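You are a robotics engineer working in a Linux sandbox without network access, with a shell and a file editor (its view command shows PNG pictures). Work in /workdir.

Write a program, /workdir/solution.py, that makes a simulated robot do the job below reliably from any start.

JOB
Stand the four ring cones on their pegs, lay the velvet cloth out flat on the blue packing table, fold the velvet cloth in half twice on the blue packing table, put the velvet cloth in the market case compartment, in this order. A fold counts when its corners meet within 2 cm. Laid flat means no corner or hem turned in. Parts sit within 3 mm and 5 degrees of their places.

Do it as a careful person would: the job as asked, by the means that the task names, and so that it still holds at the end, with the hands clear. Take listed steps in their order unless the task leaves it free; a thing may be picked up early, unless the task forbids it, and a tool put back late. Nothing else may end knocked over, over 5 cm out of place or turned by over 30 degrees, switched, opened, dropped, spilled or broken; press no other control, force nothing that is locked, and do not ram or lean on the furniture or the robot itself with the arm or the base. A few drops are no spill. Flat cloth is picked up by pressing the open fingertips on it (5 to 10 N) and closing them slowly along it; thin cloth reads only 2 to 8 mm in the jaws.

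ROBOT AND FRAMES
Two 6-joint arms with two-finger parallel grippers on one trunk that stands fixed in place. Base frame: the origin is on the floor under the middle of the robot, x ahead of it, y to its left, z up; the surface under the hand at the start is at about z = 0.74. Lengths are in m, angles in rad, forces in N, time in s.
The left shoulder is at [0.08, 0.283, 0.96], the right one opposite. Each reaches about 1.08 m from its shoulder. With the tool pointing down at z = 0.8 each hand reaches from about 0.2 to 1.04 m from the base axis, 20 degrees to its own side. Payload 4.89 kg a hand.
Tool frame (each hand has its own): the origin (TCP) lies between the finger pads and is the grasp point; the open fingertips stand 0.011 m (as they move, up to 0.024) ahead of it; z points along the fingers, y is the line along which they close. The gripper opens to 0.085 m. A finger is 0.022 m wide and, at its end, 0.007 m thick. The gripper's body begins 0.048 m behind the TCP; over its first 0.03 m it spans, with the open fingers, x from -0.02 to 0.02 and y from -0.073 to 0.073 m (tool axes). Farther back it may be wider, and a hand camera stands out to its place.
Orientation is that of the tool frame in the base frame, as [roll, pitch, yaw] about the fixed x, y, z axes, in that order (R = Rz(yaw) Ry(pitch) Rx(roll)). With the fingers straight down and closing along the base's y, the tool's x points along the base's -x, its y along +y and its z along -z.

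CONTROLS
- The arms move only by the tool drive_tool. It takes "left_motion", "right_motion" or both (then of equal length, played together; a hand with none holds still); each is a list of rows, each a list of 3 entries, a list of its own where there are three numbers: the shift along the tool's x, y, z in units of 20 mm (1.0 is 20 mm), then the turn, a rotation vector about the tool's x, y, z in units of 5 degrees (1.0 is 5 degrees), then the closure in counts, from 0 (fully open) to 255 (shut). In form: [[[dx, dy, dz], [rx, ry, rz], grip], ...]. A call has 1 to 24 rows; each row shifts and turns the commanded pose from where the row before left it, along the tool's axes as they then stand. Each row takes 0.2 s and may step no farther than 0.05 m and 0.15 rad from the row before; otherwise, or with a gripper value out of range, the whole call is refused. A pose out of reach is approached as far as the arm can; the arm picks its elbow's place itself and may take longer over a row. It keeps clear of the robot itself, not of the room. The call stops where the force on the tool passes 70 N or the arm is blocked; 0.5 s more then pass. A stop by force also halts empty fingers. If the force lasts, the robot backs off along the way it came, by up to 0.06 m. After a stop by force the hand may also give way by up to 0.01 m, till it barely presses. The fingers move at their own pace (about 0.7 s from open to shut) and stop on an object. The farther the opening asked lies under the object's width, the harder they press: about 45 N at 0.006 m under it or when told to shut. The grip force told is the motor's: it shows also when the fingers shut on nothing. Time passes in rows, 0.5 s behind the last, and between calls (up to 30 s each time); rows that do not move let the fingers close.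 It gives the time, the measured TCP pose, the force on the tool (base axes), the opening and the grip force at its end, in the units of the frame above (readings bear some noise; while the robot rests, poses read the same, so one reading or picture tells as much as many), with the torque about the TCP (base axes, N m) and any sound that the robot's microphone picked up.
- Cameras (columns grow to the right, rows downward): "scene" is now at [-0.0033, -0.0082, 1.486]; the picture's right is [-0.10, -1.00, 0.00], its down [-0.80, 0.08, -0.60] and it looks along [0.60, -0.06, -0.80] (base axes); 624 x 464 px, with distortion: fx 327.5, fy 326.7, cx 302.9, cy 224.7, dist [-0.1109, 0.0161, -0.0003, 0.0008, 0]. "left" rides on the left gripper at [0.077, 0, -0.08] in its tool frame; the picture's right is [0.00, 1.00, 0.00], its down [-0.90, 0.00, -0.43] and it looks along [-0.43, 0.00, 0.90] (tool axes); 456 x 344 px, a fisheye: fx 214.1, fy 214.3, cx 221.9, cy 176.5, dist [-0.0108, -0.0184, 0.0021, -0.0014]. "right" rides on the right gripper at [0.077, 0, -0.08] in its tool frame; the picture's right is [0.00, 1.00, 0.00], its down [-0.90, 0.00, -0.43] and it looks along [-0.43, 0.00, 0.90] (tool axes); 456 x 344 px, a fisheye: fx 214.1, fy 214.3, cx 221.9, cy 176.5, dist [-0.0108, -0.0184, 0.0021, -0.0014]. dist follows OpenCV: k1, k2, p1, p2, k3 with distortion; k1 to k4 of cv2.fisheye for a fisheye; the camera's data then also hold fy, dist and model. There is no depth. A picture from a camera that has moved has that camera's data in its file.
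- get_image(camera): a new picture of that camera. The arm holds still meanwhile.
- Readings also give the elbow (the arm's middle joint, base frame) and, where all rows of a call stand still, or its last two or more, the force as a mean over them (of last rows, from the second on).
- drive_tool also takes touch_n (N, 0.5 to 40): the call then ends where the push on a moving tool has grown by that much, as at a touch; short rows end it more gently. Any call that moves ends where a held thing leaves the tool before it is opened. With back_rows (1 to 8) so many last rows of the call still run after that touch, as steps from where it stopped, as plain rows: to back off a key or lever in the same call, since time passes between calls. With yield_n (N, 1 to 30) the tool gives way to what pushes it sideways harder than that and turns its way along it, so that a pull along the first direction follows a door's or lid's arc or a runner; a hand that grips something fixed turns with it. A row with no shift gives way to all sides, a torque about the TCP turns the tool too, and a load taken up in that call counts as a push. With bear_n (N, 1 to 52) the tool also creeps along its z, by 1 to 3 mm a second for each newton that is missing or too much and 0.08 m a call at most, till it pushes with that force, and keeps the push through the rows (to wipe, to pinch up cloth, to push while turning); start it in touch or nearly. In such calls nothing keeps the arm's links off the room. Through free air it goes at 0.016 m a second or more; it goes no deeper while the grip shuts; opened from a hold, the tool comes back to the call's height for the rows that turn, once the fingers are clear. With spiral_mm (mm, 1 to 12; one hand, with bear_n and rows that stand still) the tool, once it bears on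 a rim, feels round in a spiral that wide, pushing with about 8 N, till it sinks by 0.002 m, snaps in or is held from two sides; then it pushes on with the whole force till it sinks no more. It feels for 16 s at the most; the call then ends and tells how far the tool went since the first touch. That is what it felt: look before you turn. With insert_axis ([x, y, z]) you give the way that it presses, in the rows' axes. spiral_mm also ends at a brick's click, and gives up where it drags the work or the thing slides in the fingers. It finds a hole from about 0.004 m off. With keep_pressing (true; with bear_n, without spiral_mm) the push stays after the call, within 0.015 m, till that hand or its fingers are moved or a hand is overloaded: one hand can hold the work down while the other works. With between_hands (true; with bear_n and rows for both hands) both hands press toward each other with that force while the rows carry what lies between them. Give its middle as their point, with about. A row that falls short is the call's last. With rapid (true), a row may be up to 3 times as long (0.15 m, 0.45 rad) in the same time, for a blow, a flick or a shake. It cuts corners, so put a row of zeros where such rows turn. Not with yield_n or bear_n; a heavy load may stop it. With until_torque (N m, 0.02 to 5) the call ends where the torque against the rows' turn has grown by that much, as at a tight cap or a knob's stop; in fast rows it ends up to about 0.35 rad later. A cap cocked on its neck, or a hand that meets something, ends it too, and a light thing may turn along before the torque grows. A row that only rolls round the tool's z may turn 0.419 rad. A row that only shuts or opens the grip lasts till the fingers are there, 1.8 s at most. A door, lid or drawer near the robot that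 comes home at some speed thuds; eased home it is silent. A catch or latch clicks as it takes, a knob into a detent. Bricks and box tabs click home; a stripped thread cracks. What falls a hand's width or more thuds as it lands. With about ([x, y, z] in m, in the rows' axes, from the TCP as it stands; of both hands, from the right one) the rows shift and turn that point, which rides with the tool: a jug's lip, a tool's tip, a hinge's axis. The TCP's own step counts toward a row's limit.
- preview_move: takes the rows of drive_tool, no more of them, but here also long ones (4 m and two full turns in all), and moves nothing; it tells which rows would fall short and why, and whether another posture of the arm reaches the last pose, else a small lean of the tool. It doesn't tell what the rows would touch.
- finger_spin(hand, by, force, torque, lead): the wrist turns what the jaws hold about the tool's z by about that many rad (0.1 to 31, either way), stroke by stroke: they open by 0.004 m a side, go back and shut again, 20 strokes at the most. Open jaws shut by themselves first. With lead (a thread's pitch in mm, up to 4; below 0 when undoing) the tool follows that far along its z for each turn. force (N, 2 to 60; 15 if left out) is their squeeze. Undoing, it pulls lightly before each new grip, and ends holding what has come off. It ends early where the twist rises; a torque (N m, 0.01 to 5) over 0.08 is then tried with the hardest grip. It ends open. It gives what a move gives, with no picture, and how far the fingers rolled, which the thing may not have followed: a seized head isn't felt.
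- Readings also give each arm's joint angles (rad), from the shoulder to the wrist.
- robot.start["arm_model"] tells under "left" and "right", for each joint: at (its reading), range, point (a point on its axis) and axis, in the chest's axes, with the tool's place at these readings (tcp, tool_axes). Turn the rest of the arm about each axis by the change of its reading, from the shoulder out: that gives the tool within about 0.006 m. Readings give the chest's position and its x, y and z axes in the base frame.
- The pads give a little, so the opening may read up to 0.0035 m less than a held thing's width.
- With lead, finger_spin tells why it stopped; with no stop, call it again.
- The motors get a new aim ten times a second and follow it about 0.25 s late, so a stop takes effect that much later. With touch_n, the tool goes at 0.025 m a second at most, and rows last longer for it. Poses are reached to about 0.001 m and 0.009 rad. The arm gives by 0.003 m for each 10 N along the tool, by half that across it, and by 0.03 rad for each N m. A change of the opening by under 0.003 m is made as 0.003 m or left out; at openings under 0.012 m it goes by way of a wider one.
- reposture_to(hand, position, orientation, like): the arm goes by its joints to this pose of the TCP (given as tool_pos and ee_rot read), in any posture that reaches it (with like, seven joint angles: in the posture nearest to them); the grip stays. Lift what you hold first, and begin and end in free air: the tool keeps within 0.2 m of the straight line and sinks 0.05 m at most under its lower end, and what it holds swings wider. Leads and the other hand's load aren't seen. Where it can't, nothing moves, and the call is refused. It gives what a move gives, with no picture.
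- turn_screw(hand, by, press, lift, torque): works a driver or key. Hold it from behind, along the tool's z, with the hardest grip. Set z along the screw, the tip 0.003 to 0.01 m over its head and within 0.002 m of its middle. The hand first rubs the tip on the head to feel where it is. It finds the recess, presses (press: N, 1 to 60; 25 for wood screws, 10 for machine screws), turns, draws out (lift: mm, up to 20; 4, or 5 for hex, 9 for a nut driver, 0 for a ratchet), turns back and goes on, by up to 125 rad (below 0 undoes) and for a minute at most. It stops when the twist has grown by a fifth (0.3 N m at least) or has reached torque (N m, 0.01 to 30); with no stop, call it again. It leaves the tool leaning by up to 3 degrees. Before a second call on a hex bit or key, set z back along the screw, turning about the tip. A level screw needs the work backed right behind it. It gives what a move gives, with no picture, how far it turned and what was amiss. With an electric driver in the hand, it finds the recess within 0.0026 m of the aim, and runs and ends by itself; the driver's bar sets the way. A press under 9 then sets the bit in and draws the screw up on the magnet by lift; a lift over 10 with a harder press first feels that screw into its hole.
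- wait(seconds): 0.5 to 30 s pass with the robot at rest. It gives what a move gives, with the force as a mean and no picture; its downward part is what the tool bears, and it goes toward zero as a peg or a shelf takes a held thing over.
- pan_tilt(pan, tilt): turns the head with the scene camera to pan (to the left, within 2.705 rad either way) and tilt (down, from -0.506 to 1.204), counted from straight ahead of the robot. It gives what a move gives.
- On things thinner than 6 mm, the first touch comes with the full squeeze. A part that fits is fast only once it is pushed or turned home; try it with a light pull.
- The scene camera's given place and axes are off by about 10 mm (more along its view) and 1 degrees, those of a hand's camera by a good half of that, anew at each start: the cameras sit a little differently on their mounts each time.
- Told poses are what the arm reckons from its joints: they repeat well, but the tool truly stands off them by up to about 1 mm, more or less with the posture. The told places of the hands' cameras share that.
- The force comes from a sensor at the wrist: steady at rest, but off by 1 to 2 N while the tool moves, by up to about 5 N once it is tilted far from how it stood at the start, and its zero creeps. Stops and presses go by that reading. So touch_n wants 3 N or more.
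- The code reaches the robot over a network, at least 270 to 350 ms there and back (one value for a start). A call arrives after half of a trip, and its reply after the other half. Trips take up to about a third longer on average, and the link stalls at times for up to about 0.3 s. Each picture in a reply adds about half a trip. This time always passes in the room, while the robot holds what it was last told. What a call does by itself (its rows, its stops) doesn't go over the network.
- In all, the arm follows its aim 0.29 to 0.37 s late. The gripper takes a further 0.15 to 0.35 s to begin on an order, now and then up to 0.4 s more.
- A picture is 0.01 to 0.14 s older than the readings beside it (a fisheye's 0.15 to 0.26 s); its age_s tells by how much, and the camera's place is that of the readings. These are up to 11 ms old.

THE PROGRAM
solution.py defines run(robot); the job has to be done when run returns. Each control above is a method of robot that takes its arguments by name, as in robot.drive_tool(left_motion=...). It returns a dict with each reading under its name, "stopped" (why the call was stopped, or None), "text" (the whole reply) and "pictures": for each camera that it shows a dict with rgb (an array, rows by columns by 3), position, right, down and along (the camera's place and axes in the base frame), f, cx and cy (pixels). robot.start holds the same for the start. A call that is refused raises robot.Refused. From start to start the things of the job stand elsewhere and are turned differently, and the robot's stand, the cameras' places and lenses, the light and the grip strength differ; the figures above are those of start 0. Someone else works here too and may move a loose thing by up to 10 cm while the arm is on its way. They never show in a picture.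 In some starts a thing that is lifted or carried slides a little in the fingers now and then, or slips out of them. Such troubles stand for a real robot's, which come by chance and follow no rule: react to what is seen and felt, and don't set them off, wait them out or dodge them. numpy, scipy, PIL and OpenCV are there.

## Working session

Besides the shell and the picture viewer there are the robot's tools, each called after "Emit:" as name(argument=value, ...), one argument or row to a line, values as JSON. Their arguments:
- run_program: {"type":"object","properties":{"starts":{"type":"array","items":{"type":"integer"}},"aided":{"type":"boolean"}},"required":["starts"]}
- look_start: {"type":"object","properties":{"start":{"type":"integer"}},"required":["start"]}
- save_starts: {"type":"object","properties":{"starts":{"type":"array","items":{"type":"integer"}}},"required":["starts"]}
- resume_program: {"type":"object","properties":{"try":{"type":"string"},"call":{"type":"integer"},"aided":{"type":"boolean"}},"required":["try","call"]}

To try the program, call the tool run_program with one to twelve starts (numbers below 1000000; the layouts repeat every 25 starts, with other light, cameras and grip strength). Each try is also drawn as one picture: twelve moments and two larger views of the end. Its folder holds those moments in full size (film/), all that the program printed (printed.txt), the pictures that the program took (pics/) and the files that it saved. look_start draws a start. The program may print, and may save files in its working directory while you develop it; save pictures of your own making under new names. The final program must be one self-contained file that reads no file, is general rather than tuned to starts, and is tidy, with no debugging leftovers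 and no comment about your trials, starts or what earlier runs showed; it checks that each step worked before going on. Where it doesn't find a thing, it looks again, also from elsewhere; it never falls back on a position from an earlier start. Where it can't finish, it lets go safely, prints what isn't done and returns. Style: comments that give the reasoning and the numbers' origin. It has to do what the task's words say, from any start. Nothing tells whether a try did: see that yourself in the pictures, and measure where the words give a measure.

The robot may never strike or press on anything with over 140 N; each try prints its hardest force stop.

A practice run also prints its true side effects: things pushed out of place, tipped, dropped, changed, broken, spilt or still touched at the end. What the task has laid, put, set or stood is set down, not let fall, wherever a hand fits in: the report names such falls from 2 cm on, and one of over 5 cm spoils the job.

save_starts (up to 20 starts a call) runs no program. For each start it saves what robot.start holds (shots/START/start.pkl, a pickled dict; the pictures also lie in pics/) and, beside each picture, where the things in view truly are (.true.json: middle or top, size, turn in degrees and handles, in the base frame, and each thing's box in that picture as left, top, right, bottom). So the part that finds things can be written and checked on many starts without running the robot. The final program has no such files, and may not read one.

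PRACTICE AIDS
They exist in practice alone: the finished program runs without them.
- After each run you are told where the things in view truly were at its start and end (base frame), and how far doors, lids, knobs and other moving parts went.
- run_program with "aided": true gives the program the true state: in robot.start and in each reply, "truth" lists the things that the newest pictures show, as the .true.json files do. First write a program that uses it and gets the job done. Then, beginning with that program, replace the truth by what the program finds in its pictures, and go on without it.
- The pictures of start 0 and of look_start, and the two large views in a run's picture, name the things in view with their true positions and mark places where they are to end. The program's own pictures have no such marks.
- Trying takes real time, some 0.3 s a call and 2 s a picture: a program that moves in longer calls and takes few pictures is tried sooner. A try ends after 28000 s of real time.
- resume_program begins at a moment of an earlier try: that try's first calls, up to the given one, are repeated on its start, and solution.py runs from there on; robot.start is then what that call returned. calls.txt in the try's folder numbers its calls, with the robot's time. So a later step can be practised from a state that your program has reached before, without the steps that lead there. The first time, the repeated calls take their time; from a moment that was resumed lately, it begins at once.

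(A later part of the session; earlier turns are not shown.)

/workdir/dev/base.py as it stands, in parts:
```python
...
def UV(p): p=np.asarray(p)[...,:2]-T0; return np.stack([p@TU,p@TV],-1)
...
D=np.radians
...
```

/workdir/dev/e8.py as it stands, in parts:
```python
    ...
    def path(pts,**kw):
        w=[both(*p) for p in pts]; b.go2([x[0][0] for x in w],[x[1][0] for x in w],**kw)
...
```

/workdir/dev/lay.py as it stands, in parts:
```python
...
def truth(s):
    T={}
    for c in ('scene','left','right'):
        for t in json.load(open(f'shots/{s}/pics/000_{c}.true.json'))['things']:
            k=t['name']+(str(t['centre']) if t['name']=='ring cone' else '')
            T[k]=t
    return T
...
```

View /workdir/view/a.png

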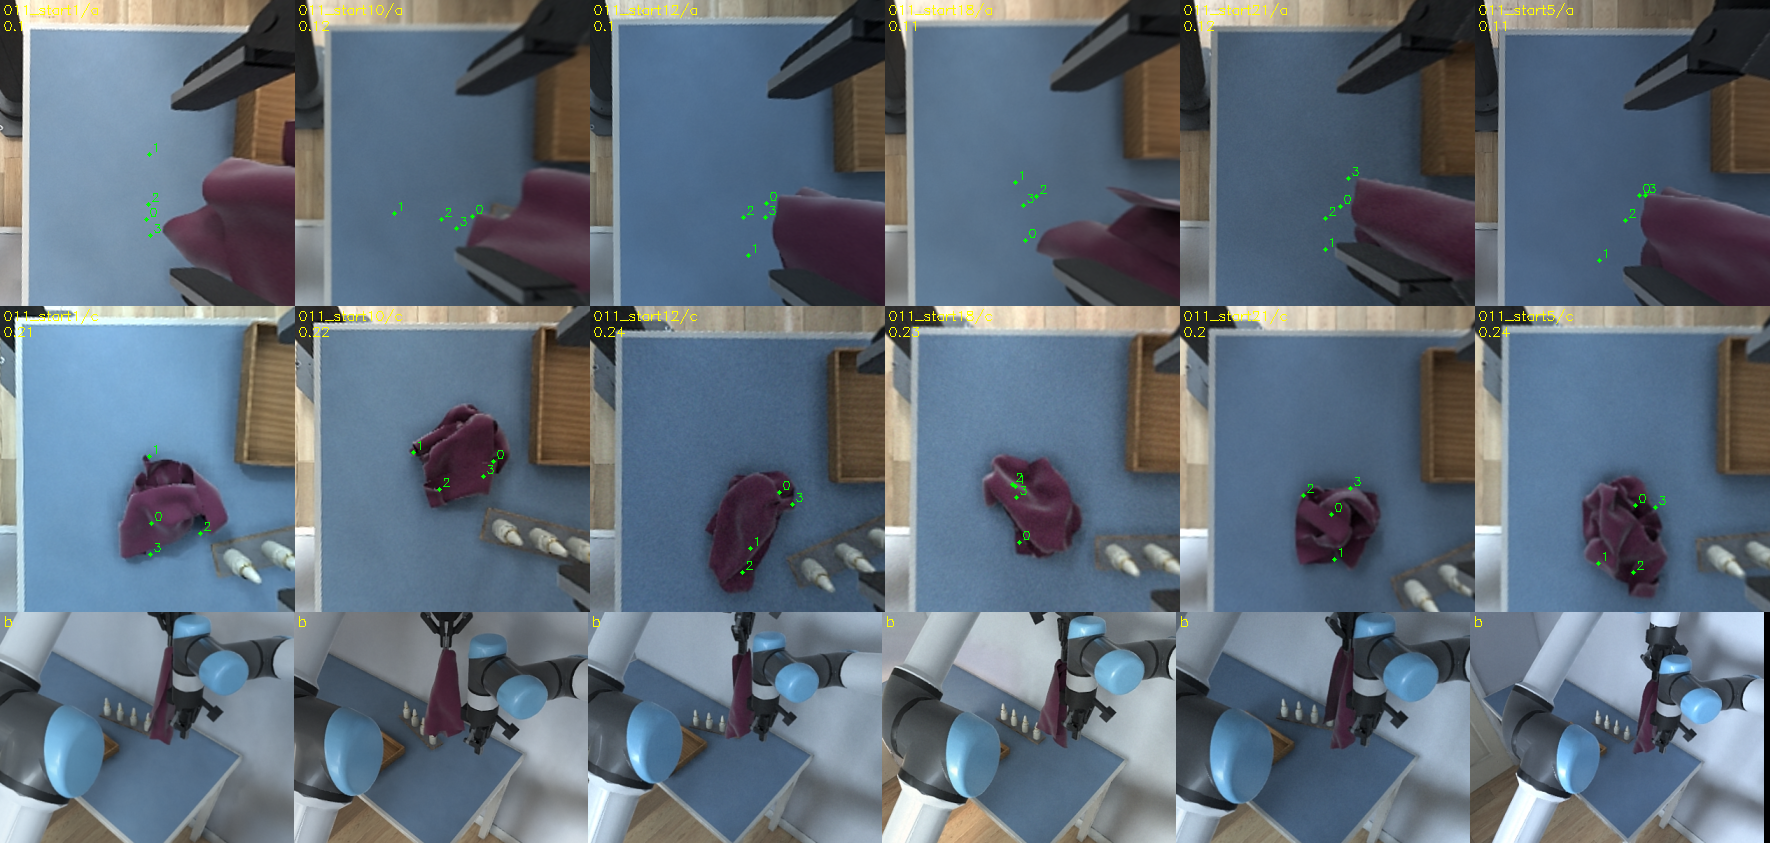

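```bash
cd /workdir; ls dev view runs; cat dev/base.py
```

```text
dev:
base.py
e1.py
e2.py
e3.py
e4.py
e5.py
e6.py
e7.py
e8.py
lay.py
mont.py
oshow.py
show.py
vs.py

runs:
003_start0
004_start0
005_start0
006_start0
006_start1
006_start2
006_start3
007_start0
008_start1
009_start1
009_start10
009_start12
009_start18
009_start21
009_start5
010_start1
010_start10
010_start12
010_start18
010_start21
010_start5
011_start1
011_start10
011_start12
011_start18
011_start21
011_start5

view:
a.png
b.png
m0.png
m1.png
m2.png
import numpy as np, cv2, pickle, json, time
from scipy.spatial.transform import Rotation as Rot
np.set_printoptions(precision=4, suppress=True, linewidth=160)
def unit(v):
    v=np.asarray(v,float); return v/np.linalg.norm(v)
def down(yaw=0.0, lean=0.0, toward=None):
    """fingers down; yaw=0: camera on the robot's side. lean: fingertips swing out toward heading `toward`."""
    R=Rot.from_euler('z',yaw).as_matrix()@np.diag([-1.,1,-1])
    t=yaw if toward is None else toward
    return Rot.from_rotvec(lean*np.array([np.sin(t),-np.cos(t),0])).as_matrix()@R
class Bot:
    def __init__(s,robot):
        s.r=robot; s.last=robot.start; s.grip={}
        for h in('left','right'):
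            s.grip[h]=0 if s.last[h+'_opening']>0.08 else (255 if s.last[h+'_finger_force']>5 else s.counts(s.last[h+'_opening']))
        s.n=0
    @staticmethod
    def counts(w): return float(np.clip(255*(1-w/0.085),0,255))
    def pose(s,h): return np.array(s.last[h+'_tool_pos']),Rot.from_euler('xyz',s.last[h+'_ee_rot']).as_matrix()
    def rows(s,h,way,step=0.04,turn=0.13,n=None):
        p,R=s.pose(h); rows=[]; g=s.grip[h]
        for w in way:
            p1=p if w[0] is None else np.array(w[0],float); R1=R if len(w)<2 or w[1] is None else w[1]
            g1=g if len(w)<3 or w[2] is None else w[2]
            rv=Rot.from_matrix(R.T@R1).as_rotvec()
            k=max(1,int(np.ceil(max(np.linalg.norm(p1-p)/step,np.linalg.norm(rv)/turn))))
            if len(w)>3: k=max(k,w[3])
            d=(p1-p)/k; dR=Rot.from_rotvec(rv/k).as_matrix()
            for i in range(k):
                rows.append([(R.T@d/0.02).tolist(),(np.degrees(rv/k)/5).tolist(),float(g+(g1-g)*(i+1)/k)]); R=R@dR
            p,R,g=p1,R1,g1
        return rows
    def play(s,rows,**kw):
        n=max(len(v) for v in rows.values())
        for h,v in rows.items(): v+= [[[0,0,0],[0,0,0],v[-1][2]]]*(n-len(v))
        for i in range(0,n,24):
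            s.last=s.r.drive_tool(**{h+'_motion':v[i:i+24] for h,v in rows.items()},**kw); s.n+=1
            for h,v in rows.items(): s.grip[h]=v[i:i+24][-1][2]
            extra=[l for l in s.last['text'].split('\n') if not l.startswith(('t:','left_','right_','chest','head','left joints','right joints'))]
            if extra: print('  call',s.n,'t',s.last['t'],' | '.join(extra)[:260])
            if s.last['stopped']: break
        return s.last
    def go(s,h,*way,step=0.04,turn=0.13,**kw): return s.play({h:s.rows(h,way,step,turn)},**kw)
    def go2(s,wl,wr,step=0.04,turn=0.13,**kw): return s.play({'left':s.rows('left',wl,step,turn),'right':s.rows('right',wr,step,turn)},**kw)
    def pic(s,c,name=None):
        r=s.r.get_image(camera=c); s.n+=1; s.seen=r
        p=r['pictures'][c]
        if name: pickle.dump((p,{k:v for k,v in r.items() if k!='pictures'},{k:v for k,v in s.last.items() if k!='pictures'}),open(name+'.pkl','wb'))
        return p
    def say(s,h,tag=''):
        l=s.last
        print(tag,'n',s.n,'t',l['t'],h,l[h+'_tool_pos'],l[h+'_ee_rot'],'F',l[h+'_ft_force'],'open',l[h+'_opening'],l[h+'_finger_force'],'stop',l['stopped'])
    def cloth(s,tag=''):
        for t in s.seen.get('truth',[]):
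            if t['name']=='velvet cloth': print(tag,{k:v for k,v in t.items() if k not in('name','box')})
    def tc(s,tag=''):
        for t in s.last.get('truth',[]):
            if t['name']=='velvet cloth':
                o=np.array(t['own_corners'])
                print(tag,'own',o.tolist(),'open',t['lies_open'],'top',t['top_z'],'sides',np.round(np.linalg.norm(o-np.roll(o,1,0),axis=1),3)); return o
    def pinch(s,h,xy,R,w=0.03,force=7,z=0.74,n=8):
        g=s.counts(w)
        s.go(h,([xy[0],xy[1],z+0.07],R,g),([xy[0],xy[1],z+0.032],R,g))
        s.play({h:[[[0,0,0],[0,0,0],g]]*4},bear_n=force); s.say(h,'bear')
        s.play({h:[[[0,0,0],[0,0,0],g+(255-g)*min(1,(i+1)/n)] for i in range(n+2)]},bear_n=force); s.say(h,'shut')
def project(cam,P):
    d=np.asarray(P,float)-cam['position']
    x,y,z=d@cam['right'],d@cam['down'],d@cam['along']; k=cam['dist']
    if cam['model']=='fisheye':
        r=np.hypot(x,y)+1e-12; t=np.arctan2(r,z); t2=t*t
        s=t*(1+t2*(k[0]+t2*(k[1]+t2*(k[2]+t2*k[3]))))/r; s=np.where(t<1.3,s,1e3); a,b=x*s,y*s
    else:
        z=np.maximum(z,1e-3); x,y=x/z,y/z; r2=x*x+y*y; s=1+r2*(k[0]+r2*(k[1]+r2*k[4]))
        a=x*s+2*k[2]*x*y+k[3]*(r2+2*x*x); b=y*s+k[2]*(r2+2*y*y)+2*k[3]*x*y
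    return np.stack([cam['f']*a+cam['cx'],cam['fy']*b+cam['cy']],-1)
T0=np.array([0.902,0.23]); TU=np.array([1,1])/2**.5; TV=np.array([-1,1])/2**.5
def W(u,v,z=None):
    p=T0+u*TU+v*TV
    return p if z is None else np.array([p[0],p[1],z])
def UV(p): p=np.asarray(p)[...,:2]-T0; return np.stack([p@TU,p@TV],-1)
def ortho(cam,box=(-0.15,0.45,-0.28,0.32),res=0.001,z=0.742):
    u,v=np.meshgrid(np.arange(box[0],box[1],res),np.arange(box[3],box[2],-res))
    P=np.dstack([T0+u[...,None]*TU+v[...,None]*TV,np.full(u.shape,z)])
    m=project(cam,P).astype(np.float32)
    return cv2.remap(cam['rgb'],m[...,0],m[...,1],cv2.INTER_CUBIC)
LB=np.array([0.06,0.42])
def reachR(p,yaw,extra=0.0):
    """orientation with the least outward lean that reaches p"""
    d=np.array(p[:2])-LB; r=np.linalg.norm(d); hd=np.arctan2(d[1],d[0])
    for lean in np.arange(0,1.5,0.02):
        wr=r-0.242*np.sin(lean)-0.1*np.cos(lean); wz=p[2]+0.242*np.cos(lean)-0.1*np.sin(lean)-0.96
        if np.hypot(wr,wz)<0.805: break
    return down(yaw,max(lean,extra),hd)
def top(b,name,u=0.1,v=0.08):
    p=W(u,v,0.97); p[0]-=0.05
    b.go('left',(p,down(0,0.0),0),step=0.05,turn=0.145); c=b.pic('left',name)
    for t in b.seen.get('truth',[]):
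        if t['name']=='velvet cloth':
            o=UV(np.array(t['own_corners'])); print(name,'uv',np.round(o,3).tolist(),'open',t['lies_open'],'top',t['top_z'],'sides',np.round(np.linalg.norm(o-np.roll(o,1,0),axis=1),3),'t',b.last['t'])
            return o
def variant(robot):
    return int(np.argmin(np.abs(np.array(STARTX)-robot.start['left_tool_pos'][:2]).sum(1)))
STARTX= [[0.5, 0.3483], [0.5201, 0.4208], [0.6326, 0.3267], [0.5537, 0.418], [0.6131, 0.3561], [0.6057, 0.3905], [0.5781, 0.4381], [0.5116, 0.3038], [0.5292, 0.3723], [0.508, 0.3763], [0.66, 0.3613], [0.6521, 0.4642], [0.6572, 0.3939], [0.58, 0.3157], [0.5697, 0.4232], [0.552, 0.3899], [0.5781, 0.4671], [0.6484, 0.4307], [0.648, 0.4691], [0.6171, 0.4536], [0.5106, 0.3756], [0.5577, 0.3889], [0.4906, 0.2711], [0.62, 0.3717], [0.522, 0.4187]]
D=np.radians
BASE={'left':np.array([0.06,0.42,0.96]),'right':np.array([0.06,-0.42,0.96])}
def stretch(h,p,R):
    """shoulder to wrist-1 distance (max 0.817)"""
    z=R[:,2]; w=np.asarray(p)-0.242*z-BASE[h]; sg=-1 if h=='left' else 1
    r=np.hypot(w[0],w[1]); phi=np.arctan2(w[1],w[0])-sg*np.arcsin(0.134/r)
    n=np.array([-np.sin(phi),np.cos(phi),0]); d5=unit(np.cross(z,n))
    return np.linalg.norm(w-sg*0.134*n-0.1*d5)
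def leanR(h,p,yaw,least=0.0,lim=0.808,toward=None):
    d=np.array(p[:2])-BASE[h][:2]; hd=np.arctan2(d[1],d[0]) if toward is None else toward
    L=np.arange(least,1.6,0.02); S=np.array([stretch(h,p,down(yaw,l,hd)) for l in L])
    ok=np.nonzero(S<lim)[0]
    return down(yaw,L[ok[0]] if len(ok) else L[np.argmin(S)],hd)
def top(b,name,u=0.1,v=0.08):
    p=W(u,v,0.95); p[0]+=0.0
    b.go('left',(p,leanR('left',p,0),0),step=0.05,turn=0.145); c=b.pic('left',name)
    for t in b.seen.get('truth',[]):
        if t['name']=='velvet cloth':
            o=UV(np.array(t['own_corners'])); print(name,'uv',np.round(o,3).tolist(),'open',t['lies_open'],'top',t['top_z'],'sides',np.round(np.linalg.norm(o-np.roll(o,1,0),axis=1),3),'t',b.last['t'])
            return o
def closeR(p,ang,lim=0.806):
    """closing axis level and along heading ang; lean about it only as far as reach needs"""
    best=None
    for yaw in (ang-np.pi/2,ang+np.pi/2):
        yaw=(yaw+np.pi)%(2*np.pi)-np.pi
        if abs(yaw)>np.pi/2+1e-6: continue
        for l in np.arange(0,1.0,0.02):
            R=down(yaw,l)
            s=stretch('left',p,R)
            if best is None or s<best[0]: best=(s,R)
            if s<lim: return R
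    return best[1]
def tipTCP(xy,R,lift=0.0,z=0.74):
    """TCP that puts the lowest edge of the shut fingertips at xy"""
    x=R[:,0]; e=R[:,2]*0.024+(-np.sign(x[2])*x*0.011*min(1,abs(x[2])*5))
    return np.array([xy[0],xy[1],z+lift])-e
def pinch(b,xy,ang,w=0.05,force=7,R=None,h='left',z=0.74,say=False):
    if R is None: R=closeR([xy[0],xy[1],0.77],ang)
    g=b.counts(w); g1=b.counts(0.009); Z=[0,0,0]
    b.go(h,(tipTCP(xy,R,0.05,z),R,g),step=0.05,turn=0.145); b.go(h,(tipTCP(xy,R,0.003,z),R,g,3))
    b.play({h:[[Z,Z,g]]*5},bear_n=force)
    if say: b.say(h,'bear')
    b.play({h:[[Z,Z,g1]]*2},bear_n=force)
    if say: b.say(h,'half')
    b.play({h:[[Z,Z,255]]*2})
    if say: b.say(h,'shut')
    return R
def letgo(b,h='left',w=0.05):
    p,R=b.pose(h); b.go(h,(None,None,b.counts(w)),(p+[0,0,0.06],None,None,3))
def thing(b,name):
    for src in (b.last,getattr(b,'seen',{}),b.r.start):
        for t in src.get('truth',[]):
            if t['name']==name: return t
def look(b,name,u=-0.45,v=0.03):
    b.go('left',(W(u+0.03,v,1.08),down(D(45),-0.1),0),step=0.05,turn=0.145); c=b.pic('left',name)
    t=thing(b,'velvet cloth'); o=UV(np.array(t['own_corners']))
    print(name,'uv',np.round(o,3).tolist(),'open',t['lies_open'],'top',t['top_z'],'t',b.last['t'])
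    return o
def slide_case(b,du,h='left'):
    c=thing(b,'market case'); a=D(c['yaw']+180); d=np.array([np.cos(a),np.sin(a),0]); p=np.array(c['centre'])-d*0.137; p[2]=0.778
    R=down(a-np.pi/2); g=b.counts(0.03)
    b.go(h,(p+[0,0,0.1],R,g),step=0.05,turn=0.145); b.go(h,(p,R,g),(None,None,255),(None,None,255,2),step=0.025)
    b.go(h,(p+np.r_[TU,0]*du,),step=0.015)
    b.go(h,(None,None,g),(b.pose(h)[0]+[0,0,0.1],))
NBOX=(-0.72,-0.15,-0.26,0.36)
def outline(cam,box=NBOX,res=0.001):
    im=cv2.GaussianBlur(ortho(cam,box,res).astype(np.float32),(0,0),1.2); r,g,bl=im[...,0],im[...,1],im[...,2]; s=r+g+bl+20
    m=(((r-g)/s>0.03)&((bl-g)/s>0.0)).astype(np.uint8)
    m=cv2.morphologyEx(m,cv2.MORPH_OPEN,np.ones((3,3))); m=cv2.morphologyEx(m,cv2.MORPH_CLOSE,np.ones((5,5)))
    c=max(cv2.findContours(m,cv2.RETR_EXTERNAL,cv2.CHAIN_APPROX_NONE)[0],key=cv2.contourArea)[:,0].astype(float)
    c=np.stack([box[0]+c[:,0]*res,box[3]-c[:,1]*res],1)
    if np.sum(c[:,0]*np.roll(c[:,1],-1)-c[:,1]*np.roll(c[:,0],-1))<0: c=c[::-1]
    s=np.r_[0,np.cumsum(np.linalg.norm(np.diff(c,axis=0),axis=1))]; t=np.arange(0,s[-1],0.001)
    from scipy.ndimage import gaussian_filter1d
    return gaussian_filter1d(np.stack([np.interp(t,s,c[:,0]),np.interp(t,s,c[:,1])],1),1.5,axis=0,mode='wrap')
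def straight(c,i,sg,tol=0.004):
    n=len(c); k=15
    while k<320:
        seg=c[(i+sg*np.arange(k+5))%n]; d=unit(seg[-1]-seg[0])
        if np.abs((seg-seg[0])@[d[1],-d[0]]).max()>tol: break
        k+=5
    e=c[(i+sg*k)%n]-c[i]
    return unit(e),np.linalg.norm(e)
def hd(d): return np.arctan2(d[1],d[0])+D(45)
def yawof(R): return np.arctan2(-R[1,0],-R[0,0])
def own(b): return np.array(thing(b,'velvet cloth')['own_corners'])
def taut(b,most=0.12,n=3):
    pl,pr=b.pose('left')[0],b.pose('right')[0]; d=unit(pl-pr)*most/2
    b.go2([(pl+d,)],[(pr-d,)],step=0.003,touch_n=n)
    pl,pr=b.pose('left')[0],b.pose('right')[0]
    print('taut',round(np.linalg.norm(pl-pr),3),b.last['left_ft_force'],b.last['right_ft_force'],b.last['left_opening'],b.last['right_opening'],b.last['stopped'])
    return np.linalg.norm(pl-pr)
```

```bash
cd /workdir; cat dev/e8.py; cat dev/oshow.py; cat dev/show.py; cat dev/lay.py
```

```text
def run(robot):
    b=Bot(robot); t0=time.time(); k=variant(robot)
    yaw,t,shake={1:(-45,0.09,0),5:(45,0.09,0),10:(0,0.11,0),12:(90,0.09,0),18:(-90,0.09,0),21:(45,0.11,0)}[k]; yaw=D(yaw)
    b.go2([([0.55,0.2,0.95],)],[(W(-0.79,0.1,1.05),down(D(45)))],step=0.05,turn=0.145)
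    ue=UV(thing(b,'market case')['centre'])[0]-0.14
    slide_case(b,-0.29-ue)
    c=np.array([0.879,0.163]); d=unit([0.6,0.8])
    R=pinch(b,c+d*0.03,D(45))
    b.go('left',(b.pose('left')[0]+[0,0,0.05],),(W(0.0,0.1,1.08),leanR('left',W(0.0,0.1,1.08),D(-45))),(W(-0.1,0.15,1.24),down(D(-45))),(W(-0.3,0.1,1.24),down((yaw-D(45))/2)),(W(-0.48,-0.12,1.18),down(yaw)),(None,None,None,4))
    b.go('left',(W(-0.48,-0.11,1.12),),(W(-0.47,0.0,1.04),),(W(-0.45,0.15,0.92),),(W(-0.42,0.32,0.86),),step=0.03)
    b.go('right',(W(-0.5,-0.02,0.96),down(D(45),-0.1),0),step=0.05,turn=0.145); cam=b.pic('right','a')
    c=outline(cam); C=UV(own(b)[0]); a=UV(b.pose('left')[0]); i=np.argmax(np.linalg.norm(c-a,axis=1)); off=C-c[i]
    if np.linalg.norm(off)>0.015: off*=0
    E=[straight(c,i,s,0.006) for s in(1,-1)]; print('tail',off,E)
    j=int(np.argmax([e[1] for e in E])); d=E[j][0]; inw=np.array([-d[1],d[0]])*(1,-1)[j]
    q=c[i]+off+d*min(t,E[j][1]-0.01)+inw*0.018
    pinch(b,W(*q),hd(inw),R=down((hd(inw)-D(90)-D(45)+np.pi/2)%np.pi-np.pi/2+D(45)),h='right'); b.say('right')
    b.go('right',(b.pose('right')[0]+[0,0,0.05],))
    b.go2([(W(-0.38,0.21,1.08),None,None,12)],[(W(-0.38,-0.01,1.08),None,None,12)])
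    S=taut(b)-0.005
    def both(u,z,n=1): return [(W(u,0.1+S/2,z),None,None,n)],[(W(u,0.1-S/2,z),None,None,n)]
    def path(pts,**kw):
        w=[both(*p) for p in pts]; b.go2([x[0][0] for x in w],[x[1][0] for x in w],**kw)
    if shake: path([(-0.38,1.16),(-0.38,1.16),(-0.38,1.04),(-0.38,1.04),(-0.38,1.16),(-0.38,1.16),(-0.38,1.04),(-0.38,1.04),(-0.38,1.08)],step=0.14,rapid=True)
    b.pic('scene','b'); print(np.round(own(b),3).tolist())
    path([(-0.33,1.03,3),(-0.35,0.99,2),(-0.5,0.85,8),(-0.62,0.78,6),(-0.62,0.768,2)])
    g=b.counts(0.05)
    b.go2([(None,None,g),(b.pose('left')[0]+[0,0,0.1],None,None,3)],[(None,None,g),(b.pose('right')[0]+[0,0,0.1],None,None,3)])
    b.go('right',(W(-0.79,0.1,1.05),down(D(45))))
    look(b,'c')
    print('real',time.time()-t0)
import sys; sys.path.insert(0,'dev')
from base import *
# oshow.py out res cols files...
out,res,cols=sys.argv[1],float(sys.argv[2])/1000,int(sys.argv[3]); ims=[]
import os; box=eval(os.environ.get("BOX","(-0.7,-0.2,-0.22,0.3)"))
for f in sys.argv[4:]:
    d=pickle.load(open(f,'rb')); im=ortho(d[0],box,res)[:,:,::-1].copy()
    for t in d[1].get('truth',[]):
        if t['name']=='velvet cloth':
            for i,q in enumerate(UV(np.array(t['own_corners']))):
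                c=(int((q[0]-box[0])/res),int((box[3]-q[1])/res)); cv2.circle(im,c,2,(0,255,0),-1); cv2.putText(im,str(i),(c[0]+3,c[1]-3),0,0.4,(0,255,0),1)
            cv2.putText(im,str(t['lies_open']),(3,30),0,0.45,(0,255,255),1)
    cv2.putText(im,f.replace('runs/','')[:-4],(3,14),0,0.45,(0,255,255),1); ims.append(im)
while len(ims)%cols: ims.append(ims[0]*0)
cv2.imwrite('view/'+out+'.png',np.vstack([np.hstack(ims[i:i+cols]) for i in range(0,len(ims),cols)]))
import sys,pickle,cv2,numpy as np
# show.py out scale cols files...
out,sc,cols=sys.argv[1],float(sys.argv[2]),int(sys.argv[3]); ims=[]
for f in sys.argv[4:]:
    crop=None
    if '@' in f: f,c=f.split('@'); crop=[int(x) for x in c.split(',')]
    im=pickle.load(open(f,'rb'))[0]['rgb'][:,:,::-1] if f.endswith('pkl') else cv2.imread(f)
    if crop: im=im[crop[1]:crop[3],crop[0]:crop[2]]
    im=cv2.resize(im,None,fx=sc,fy=sc,interpolation=cv2.INTER_CUBIC if sc>=1 else cv2.INTER_AREA).copy()
    cv2.putText(im,f.split('/')[-1][:-4],(3,14),0,0.5,(0,255,255),1); ims.append(im)
H=max(i.shape[0] for i in ims); W=max(i.shape[1] for i in ims)
ims=[np.pad(i,((0,H-i.shape[0]),(0,W-i.shape[1]),(0,0))) for i in ims]
while len(ims)%cols: ims.append(ims[0]*0)
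cv2.imwrite('view/'+out+'.png',np.vstack([np.hstack(ims[i:i+cols]) for i in range(0,len(ims),cols)]))
import json,pickle,numpy as np
def truth(s):
    T={}
    for c in ('scene','left','right'):
        for t in json.load(open(f'shots/{s}/pics/000_{c}.true.json'))['things']:
            k=t['name']+(str(t['centre']) if t['name']=='ring cone' else '')
            T[k]=t
    return T
if __name__=='__main__':
  for s in range(25):
    T=truth(s); d=pickle.load(open(f'shots/{s}/start.pkl','rb'))
    tb=T['blue packing table']; a=np.radians(tb['yaw']); R=np.array([[np.cos(a),np.sin(a)],[-np.sin(a),np.cos(a)]])
    f=lambda p:np.round(R@(np.array(p[:2])-tb['top'][:2]),3)
    print(s,'table',tb['top'],tb['size'],tb['yaw'],'L',d['left_tool_pos'],'R',d['right_tool_pos'],d['head pan, tilt'])
    for k,t in T.items():
        if k.startswith('ring') or k.startswith('blue'): continue
        p=t.get('centre',t.get('top'))
        print('    ',k,p,'tab',f(p),t.get('size'),t.get('yaw'),t.get('lies_open',''),t.get('top_z',''))
```

View /workdir/start0/pics/000_scene.png

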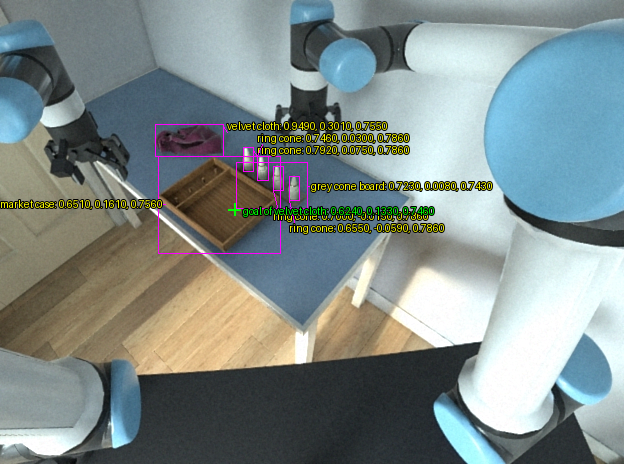

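```bash
cd /workdir; ls runs/003_start0/*.pkl runs/004_start0/*.pkl runs/005_start0/*.pkl runs/006_start0/*.pkl; cat dev/e1.py | head -30
```

```text
runs/003_start0/cloth_a.pkl
runs/003_start0/cloth_b.pkl
runs/003_start0/cones_a.pkl
runs/003_start0/cones_b.pkl
runs/003_start0/pegs_a.pkl
runs/003_start0/pegs_b.pkl
runs/004_start0/p0.pkl
runs/004_start0/p1.pkl
runs/004_start0/p2.pkl
runs/004_start0/p3.pkl
runs/004_start0/p4.pkl
runs/005_start0/p0.pkl
runs/005_start0/q2.pkl
runs/005_start0/q3.pkl
runs/005_start0/q4.pkl
runs/006_start0/a.pkl
def run(robot):
    b=Bot(robot); t0=time.time()
    T=robot.start['truth']; print(type(T), T if not isinstance(T,list) else len(T))
    if isinstance(T,dict): T=T['things']
    case=[t for t in T if t['name']=='market case'][0]
    cones=[np.array(t['centre']) for t in T if t['name']=='ring cone']
    c=np.array(case['centre']); a=np.radians(case['yaw']); u=-np.array([np.cos(a),np.sin(a),0])
    row=c+u*0.1
    b.go2([([0.45,0.5,1.05],)],[([cones[0][0]*0+np.mean(cones,0)[0]-0.03,np.mean(cones,0)[1]+0.03,0.89],down(np.radians(-45)))]); b.say('right'); print(b.last['text']); print(b.last.keys(), b.last['pictures'].keys())
    b.pic('right','cones_a'); print(b.seen['text']); print(b.seen.keys())
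    b.go('right',([cones[1][0]-0.03,cones[1][1]+0.03,0.86],down(np.radians(-45),0.4))); b.say('right')
    b.pic('right','cones_b')
    b.go('right',([0.6,-0.15,0.95],down(0)),([0.45,-0.3,1.0],down(0))); b.say('right')
    b.go('left',([row[0],row[1],0.85],down(np.radians(45)))); b.say('left')
    b.pic('left','pegs_a')
    b.go('left',([row[0],row[1],0.80],down(np.radians(45),0.4))); b.say('left')
    b.pic('left','pegs_b')
    b.go('left',([row[0],row[1],0.95],down(0)),([0.92,0.3,0.95],down(0,-0.1))); b.say('left')
    b.pic('left','cloth_a'); b.cloth()
    b.go('left',([0.92,0.3,0.86],down(0,0))); b.say('left')
    b.pic('left','cloth_b')
    print('real',time.time()-t0)
```

```bash
cd /workdir; BOX="(-0.15,0.25,-0.15,0.2)" python3 dev/oshow.py a 0.6 2 runs/003_start0/cloth_a.pkl runs/003_start0/cloth_b.pkl; python3 - <<'E'
import cv2,numpy as np
im=cv2.imread('view/a.png').astype(np.float32)/255
cv2.imwrite('view/a.png',(im**0.6*255).astype(np.uint8))
E
```

```text
(no output)
```

View /workdir/view/a.png

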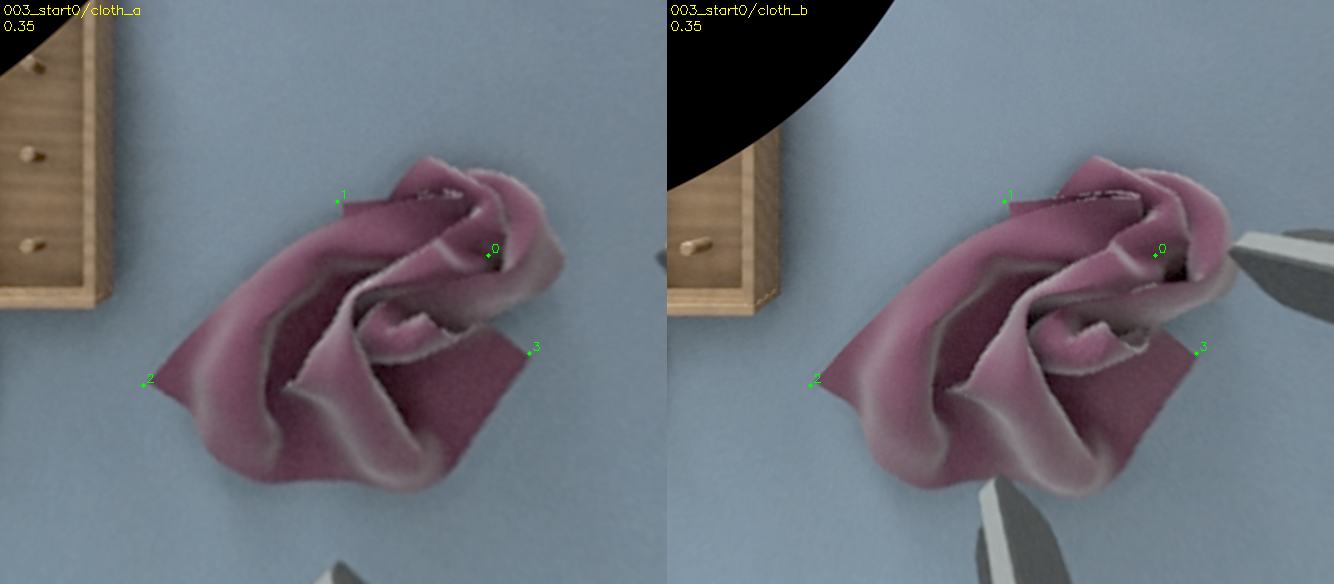

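```bash
cd /workdir; cat > dev/plan.py <<'E'
import sys; sys.path.insert(0,'dev')
from base import *
from lay import truth
ims=[]
S=300
def px(q): return (int((q[0]+0.7)*S),int((0.3-q[1])*S))
for s in range(25):
    T=truth(s); im=np.full((int(.6*S),int(1.0*S),3),255,np.uint8)
    cv2.rectangle(im,px((-0.65,0.26)),px((0.65,-0.26)),(200,160,120),-1)
    for n,col in(('market case',(40,90,150)),('grey cone board',(120,120,120))):
        t=T[n]; c=UV(t['centre']); a=D(t['yaw']-45); R=np.array([[np.cos(a),-np.sin(a)],[np.sin(a),np.cos(a)]])
        P=c+(np.array([[1,1],[1,-1],[-1,-1],[-1,1]])*np.array(t['size'][:2])/2)@R.T
        cv2.fillPoly(im,[np.array([px(p) for p in P])],col)
    cv2.polylines(im,[np.array([px(p) for p in [(-0.064,-0.031),(0,-0.09),(0.11,-0.095),(0.168,-0.012),(0.185,0.045),(0.107,0.105),(0,0.04)]])],1,(120,30,160),2)
    cv2.rectangle(im,px((-0.63,0.24)),px((-0.35,-0.04)),(0,0,255),1)
    cv2.circle(im,px((-1.055,0.136)),int(.92*S),(0,200,0)); cv2.circle(im,px((-0.461,0.73)),int(.92*S),(0,200,200))
    cv2.putText(im,str(s),(20,170),0,0.5,(0,0,0)); ims.append(im)
cv2.imwrite('view/a.png',np.vstack([np.hstack(ims[i:i+5]) for i in range(0,25,5)]))
print(T['grey cone board']); print(T['market case']); print(T['velvet cloth'])
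E
python3 dev/plan.py
```

```text
Traceback (most recent call last):
  File "/workdir/dev/plan.py", line 11, in <module>
    t=T[n]; c=UV(t['centre']); a=D(t['yaw']-45); R=np.array([[np.cos(a),-np.sin(a)],[np.sin(a),np.cos(a)]])
      ~^^^
KeyError: 'grey cone board'
```

View /workdir/view/a.png

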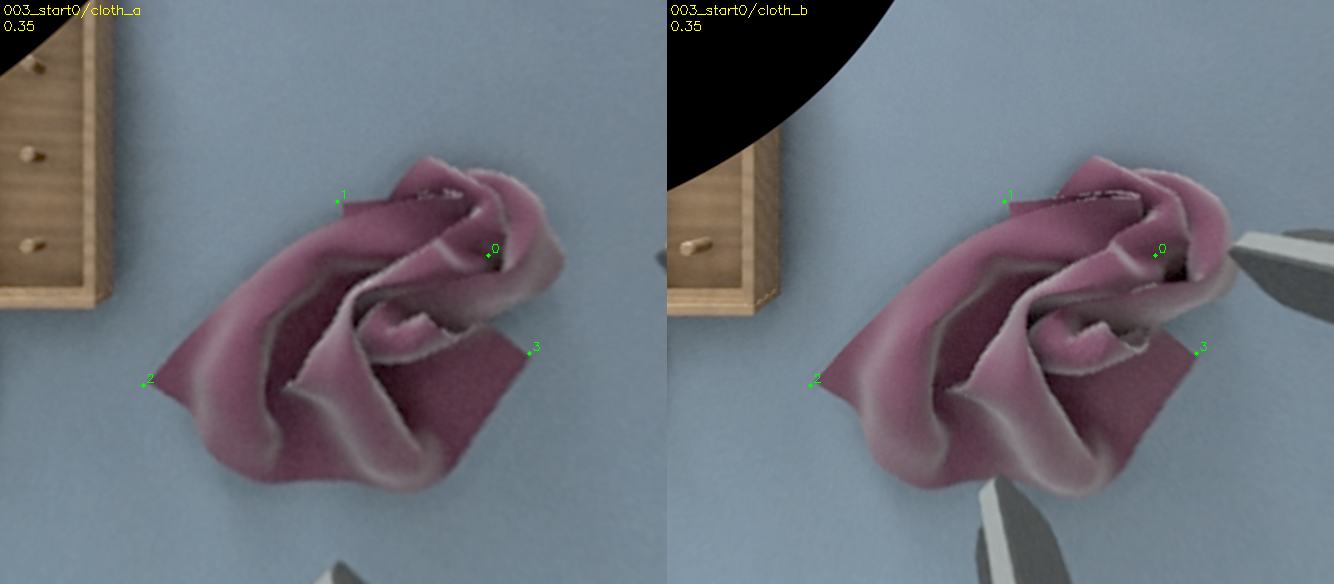

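```bash
cd /workdir; python3 dev/lay.py | grep -v "^[0-9]" | awk '{print $1,$2,$3}' | sort | uniq -c | sort -rn | awk '{print $2,$3}' | sort | uniq -c; sed -i "s/        t=T\[n\]; c=/        t=[x for k,x in T.items() if n.split()[-1] in k]\n        if not t: continue\n        t=t[0]; c=/; s/^print(T.*/print(T)/" dev/plan.py; python3 dev/plan.py
```

```text
      1 grey cone
     23 market case
      1 velvet cloth
{'market case': {'name': 'market case', 'centre': [0.645, 0.174, 0.756], 'size': [0.28, 0.22, 0.032], 'yaw': -134.0, 'tilt': 0, 'foot_top_z': [0.74, 0.772], 'box': [249, 68, 396, 250]}, 'ring cone[0.829, 0.111, 0.786]': {'name': 'ring cone', 'centre': [0.829, 0.111, 0.786], 'size': [0.03, 0.03, 0.08], 'yaw': 139.0, 'tilt': 0, 'foot_top_z': [0.746, 0.826], 'box': [286, 240, 304, 271]}, 'ring cone[0.786, 0.063, 0.786]': {'name': 'ring cone', 'centre': [0.786, 0.063, 0.786], 'size': [0.03, 0.03, 0.08], 'yaw': 139.0, 'tilt': 0, 'foot_top_z': [0.746, 0.826], 'box': [268, 226, 290, 262]}, 'ring cone[0.744, 0.015, 0.786]': {'name': 'ring cone', 'centre': [0.744, 0.015, 0.786], 'size': [0.03, 0.03, 0.08], 'yaw': 139.0, 'tilt': 0, 'foot_top_z': [0.746, 0.826], 'box': [249, 211, 268, 246]}, 'ring cone[0.702, -0.033, 0.786]': {'name': 'ring cone', 'centre': [0.702, -0.033, 0.786], 'size': [0.03, 0.03, 0.08], 'yaw': 139.0, 'tilt': 0, 'foot_top_z': [0.746, 0.826], 'box': [226, 193, 243, 228]}, 'velvet cloth': {'name': 'velvet cloth', 'centre': [0.949, 0.301, 0.755], 'corners': [[0.879, 0.163, 0.741], [1.026, 0.227, 0.748], [0.991, 0.393, 0.753], [0.899, 0.379, 0.745]], 'top_z': 0.788, 'own_corners': [[0.97, 0.364, 0.741], [0.883, 0.323, 0.741], [0.879, 0.163, 0.741], [1.029, 0.34, 0.741]], 'lies_open': 0.35, 'box': [337, 245, 375, 284]}, 'blue packing table': {'name': 'blue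 packing table', 'top': [0.902, 0.23, 0.74], 'size': [0.52, 1.3], 'yaw': 135.0}, 'market case compartment': {'name': 'market case compartment', 'top': [0.618, 0.146, 0.746], 'size': [0.19, 0.208], 'yaw': -134.0}, 'grey cone board': {'name': 'grey cone board', 'centre': [0.765, 0.039, 0.743], 'size': [0.25, 0.056, 0.006], 'yaw': -131.0, 'tilt': 0, 'foot_top_z': [0.74, 0.746], 'box': [212, 179, 306, 257]}}
```

View /workdir/view/a.png

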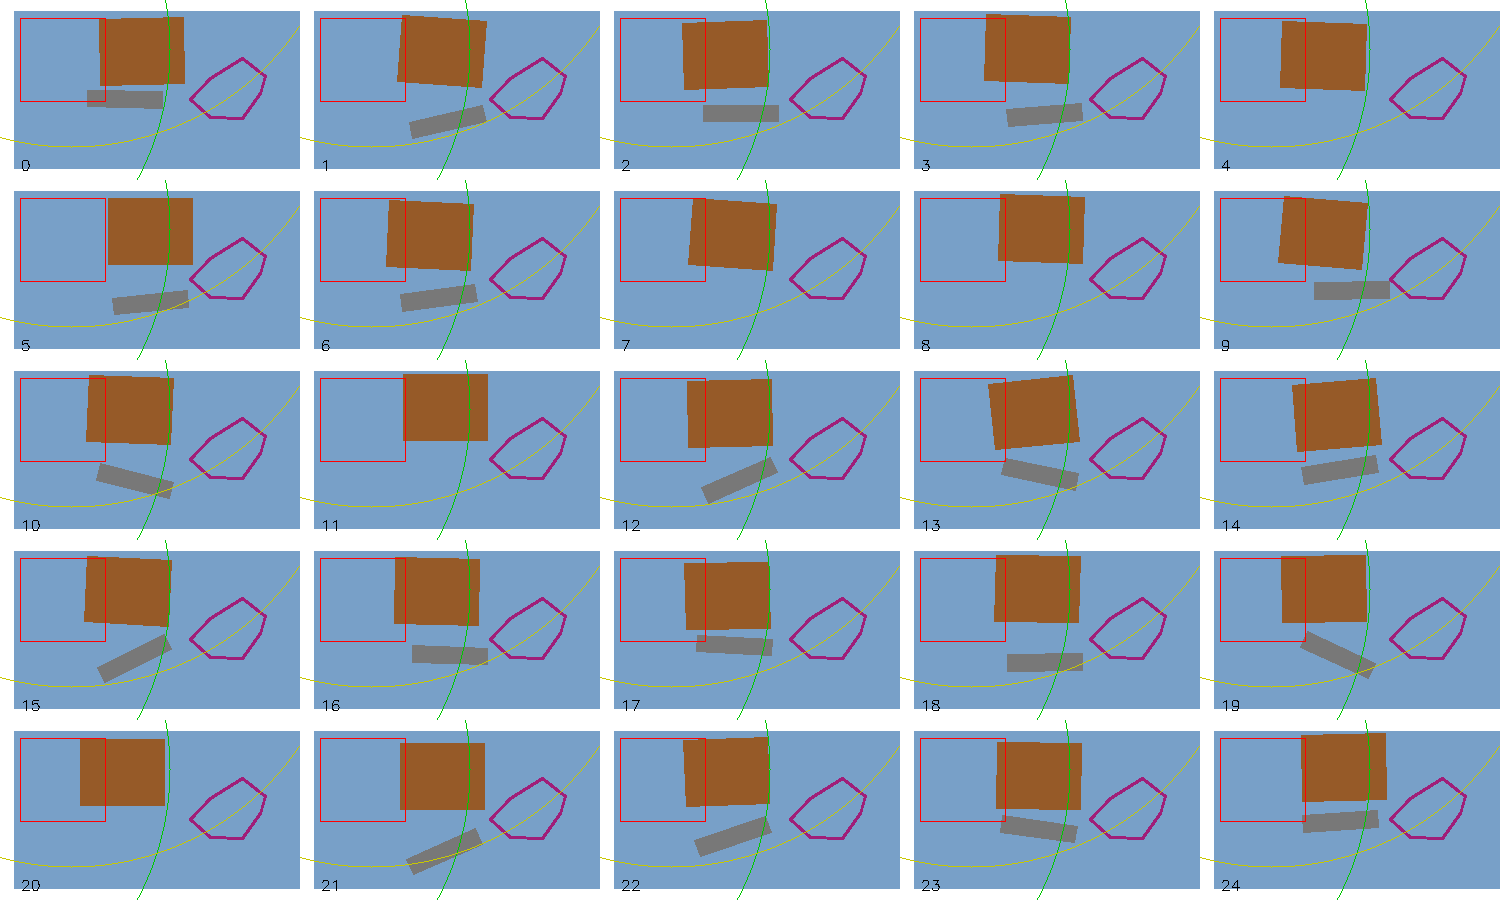

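```bash
cd /workdir; python3 dev/show.py a 1.6 2 runs/003_start0/pegs_a.pkl runs/003_start0/pegs_b.pkl runs/003_start0/cones_a.pkl runs/003_start0/cones_b.pkl
```

```text
(no output)
```

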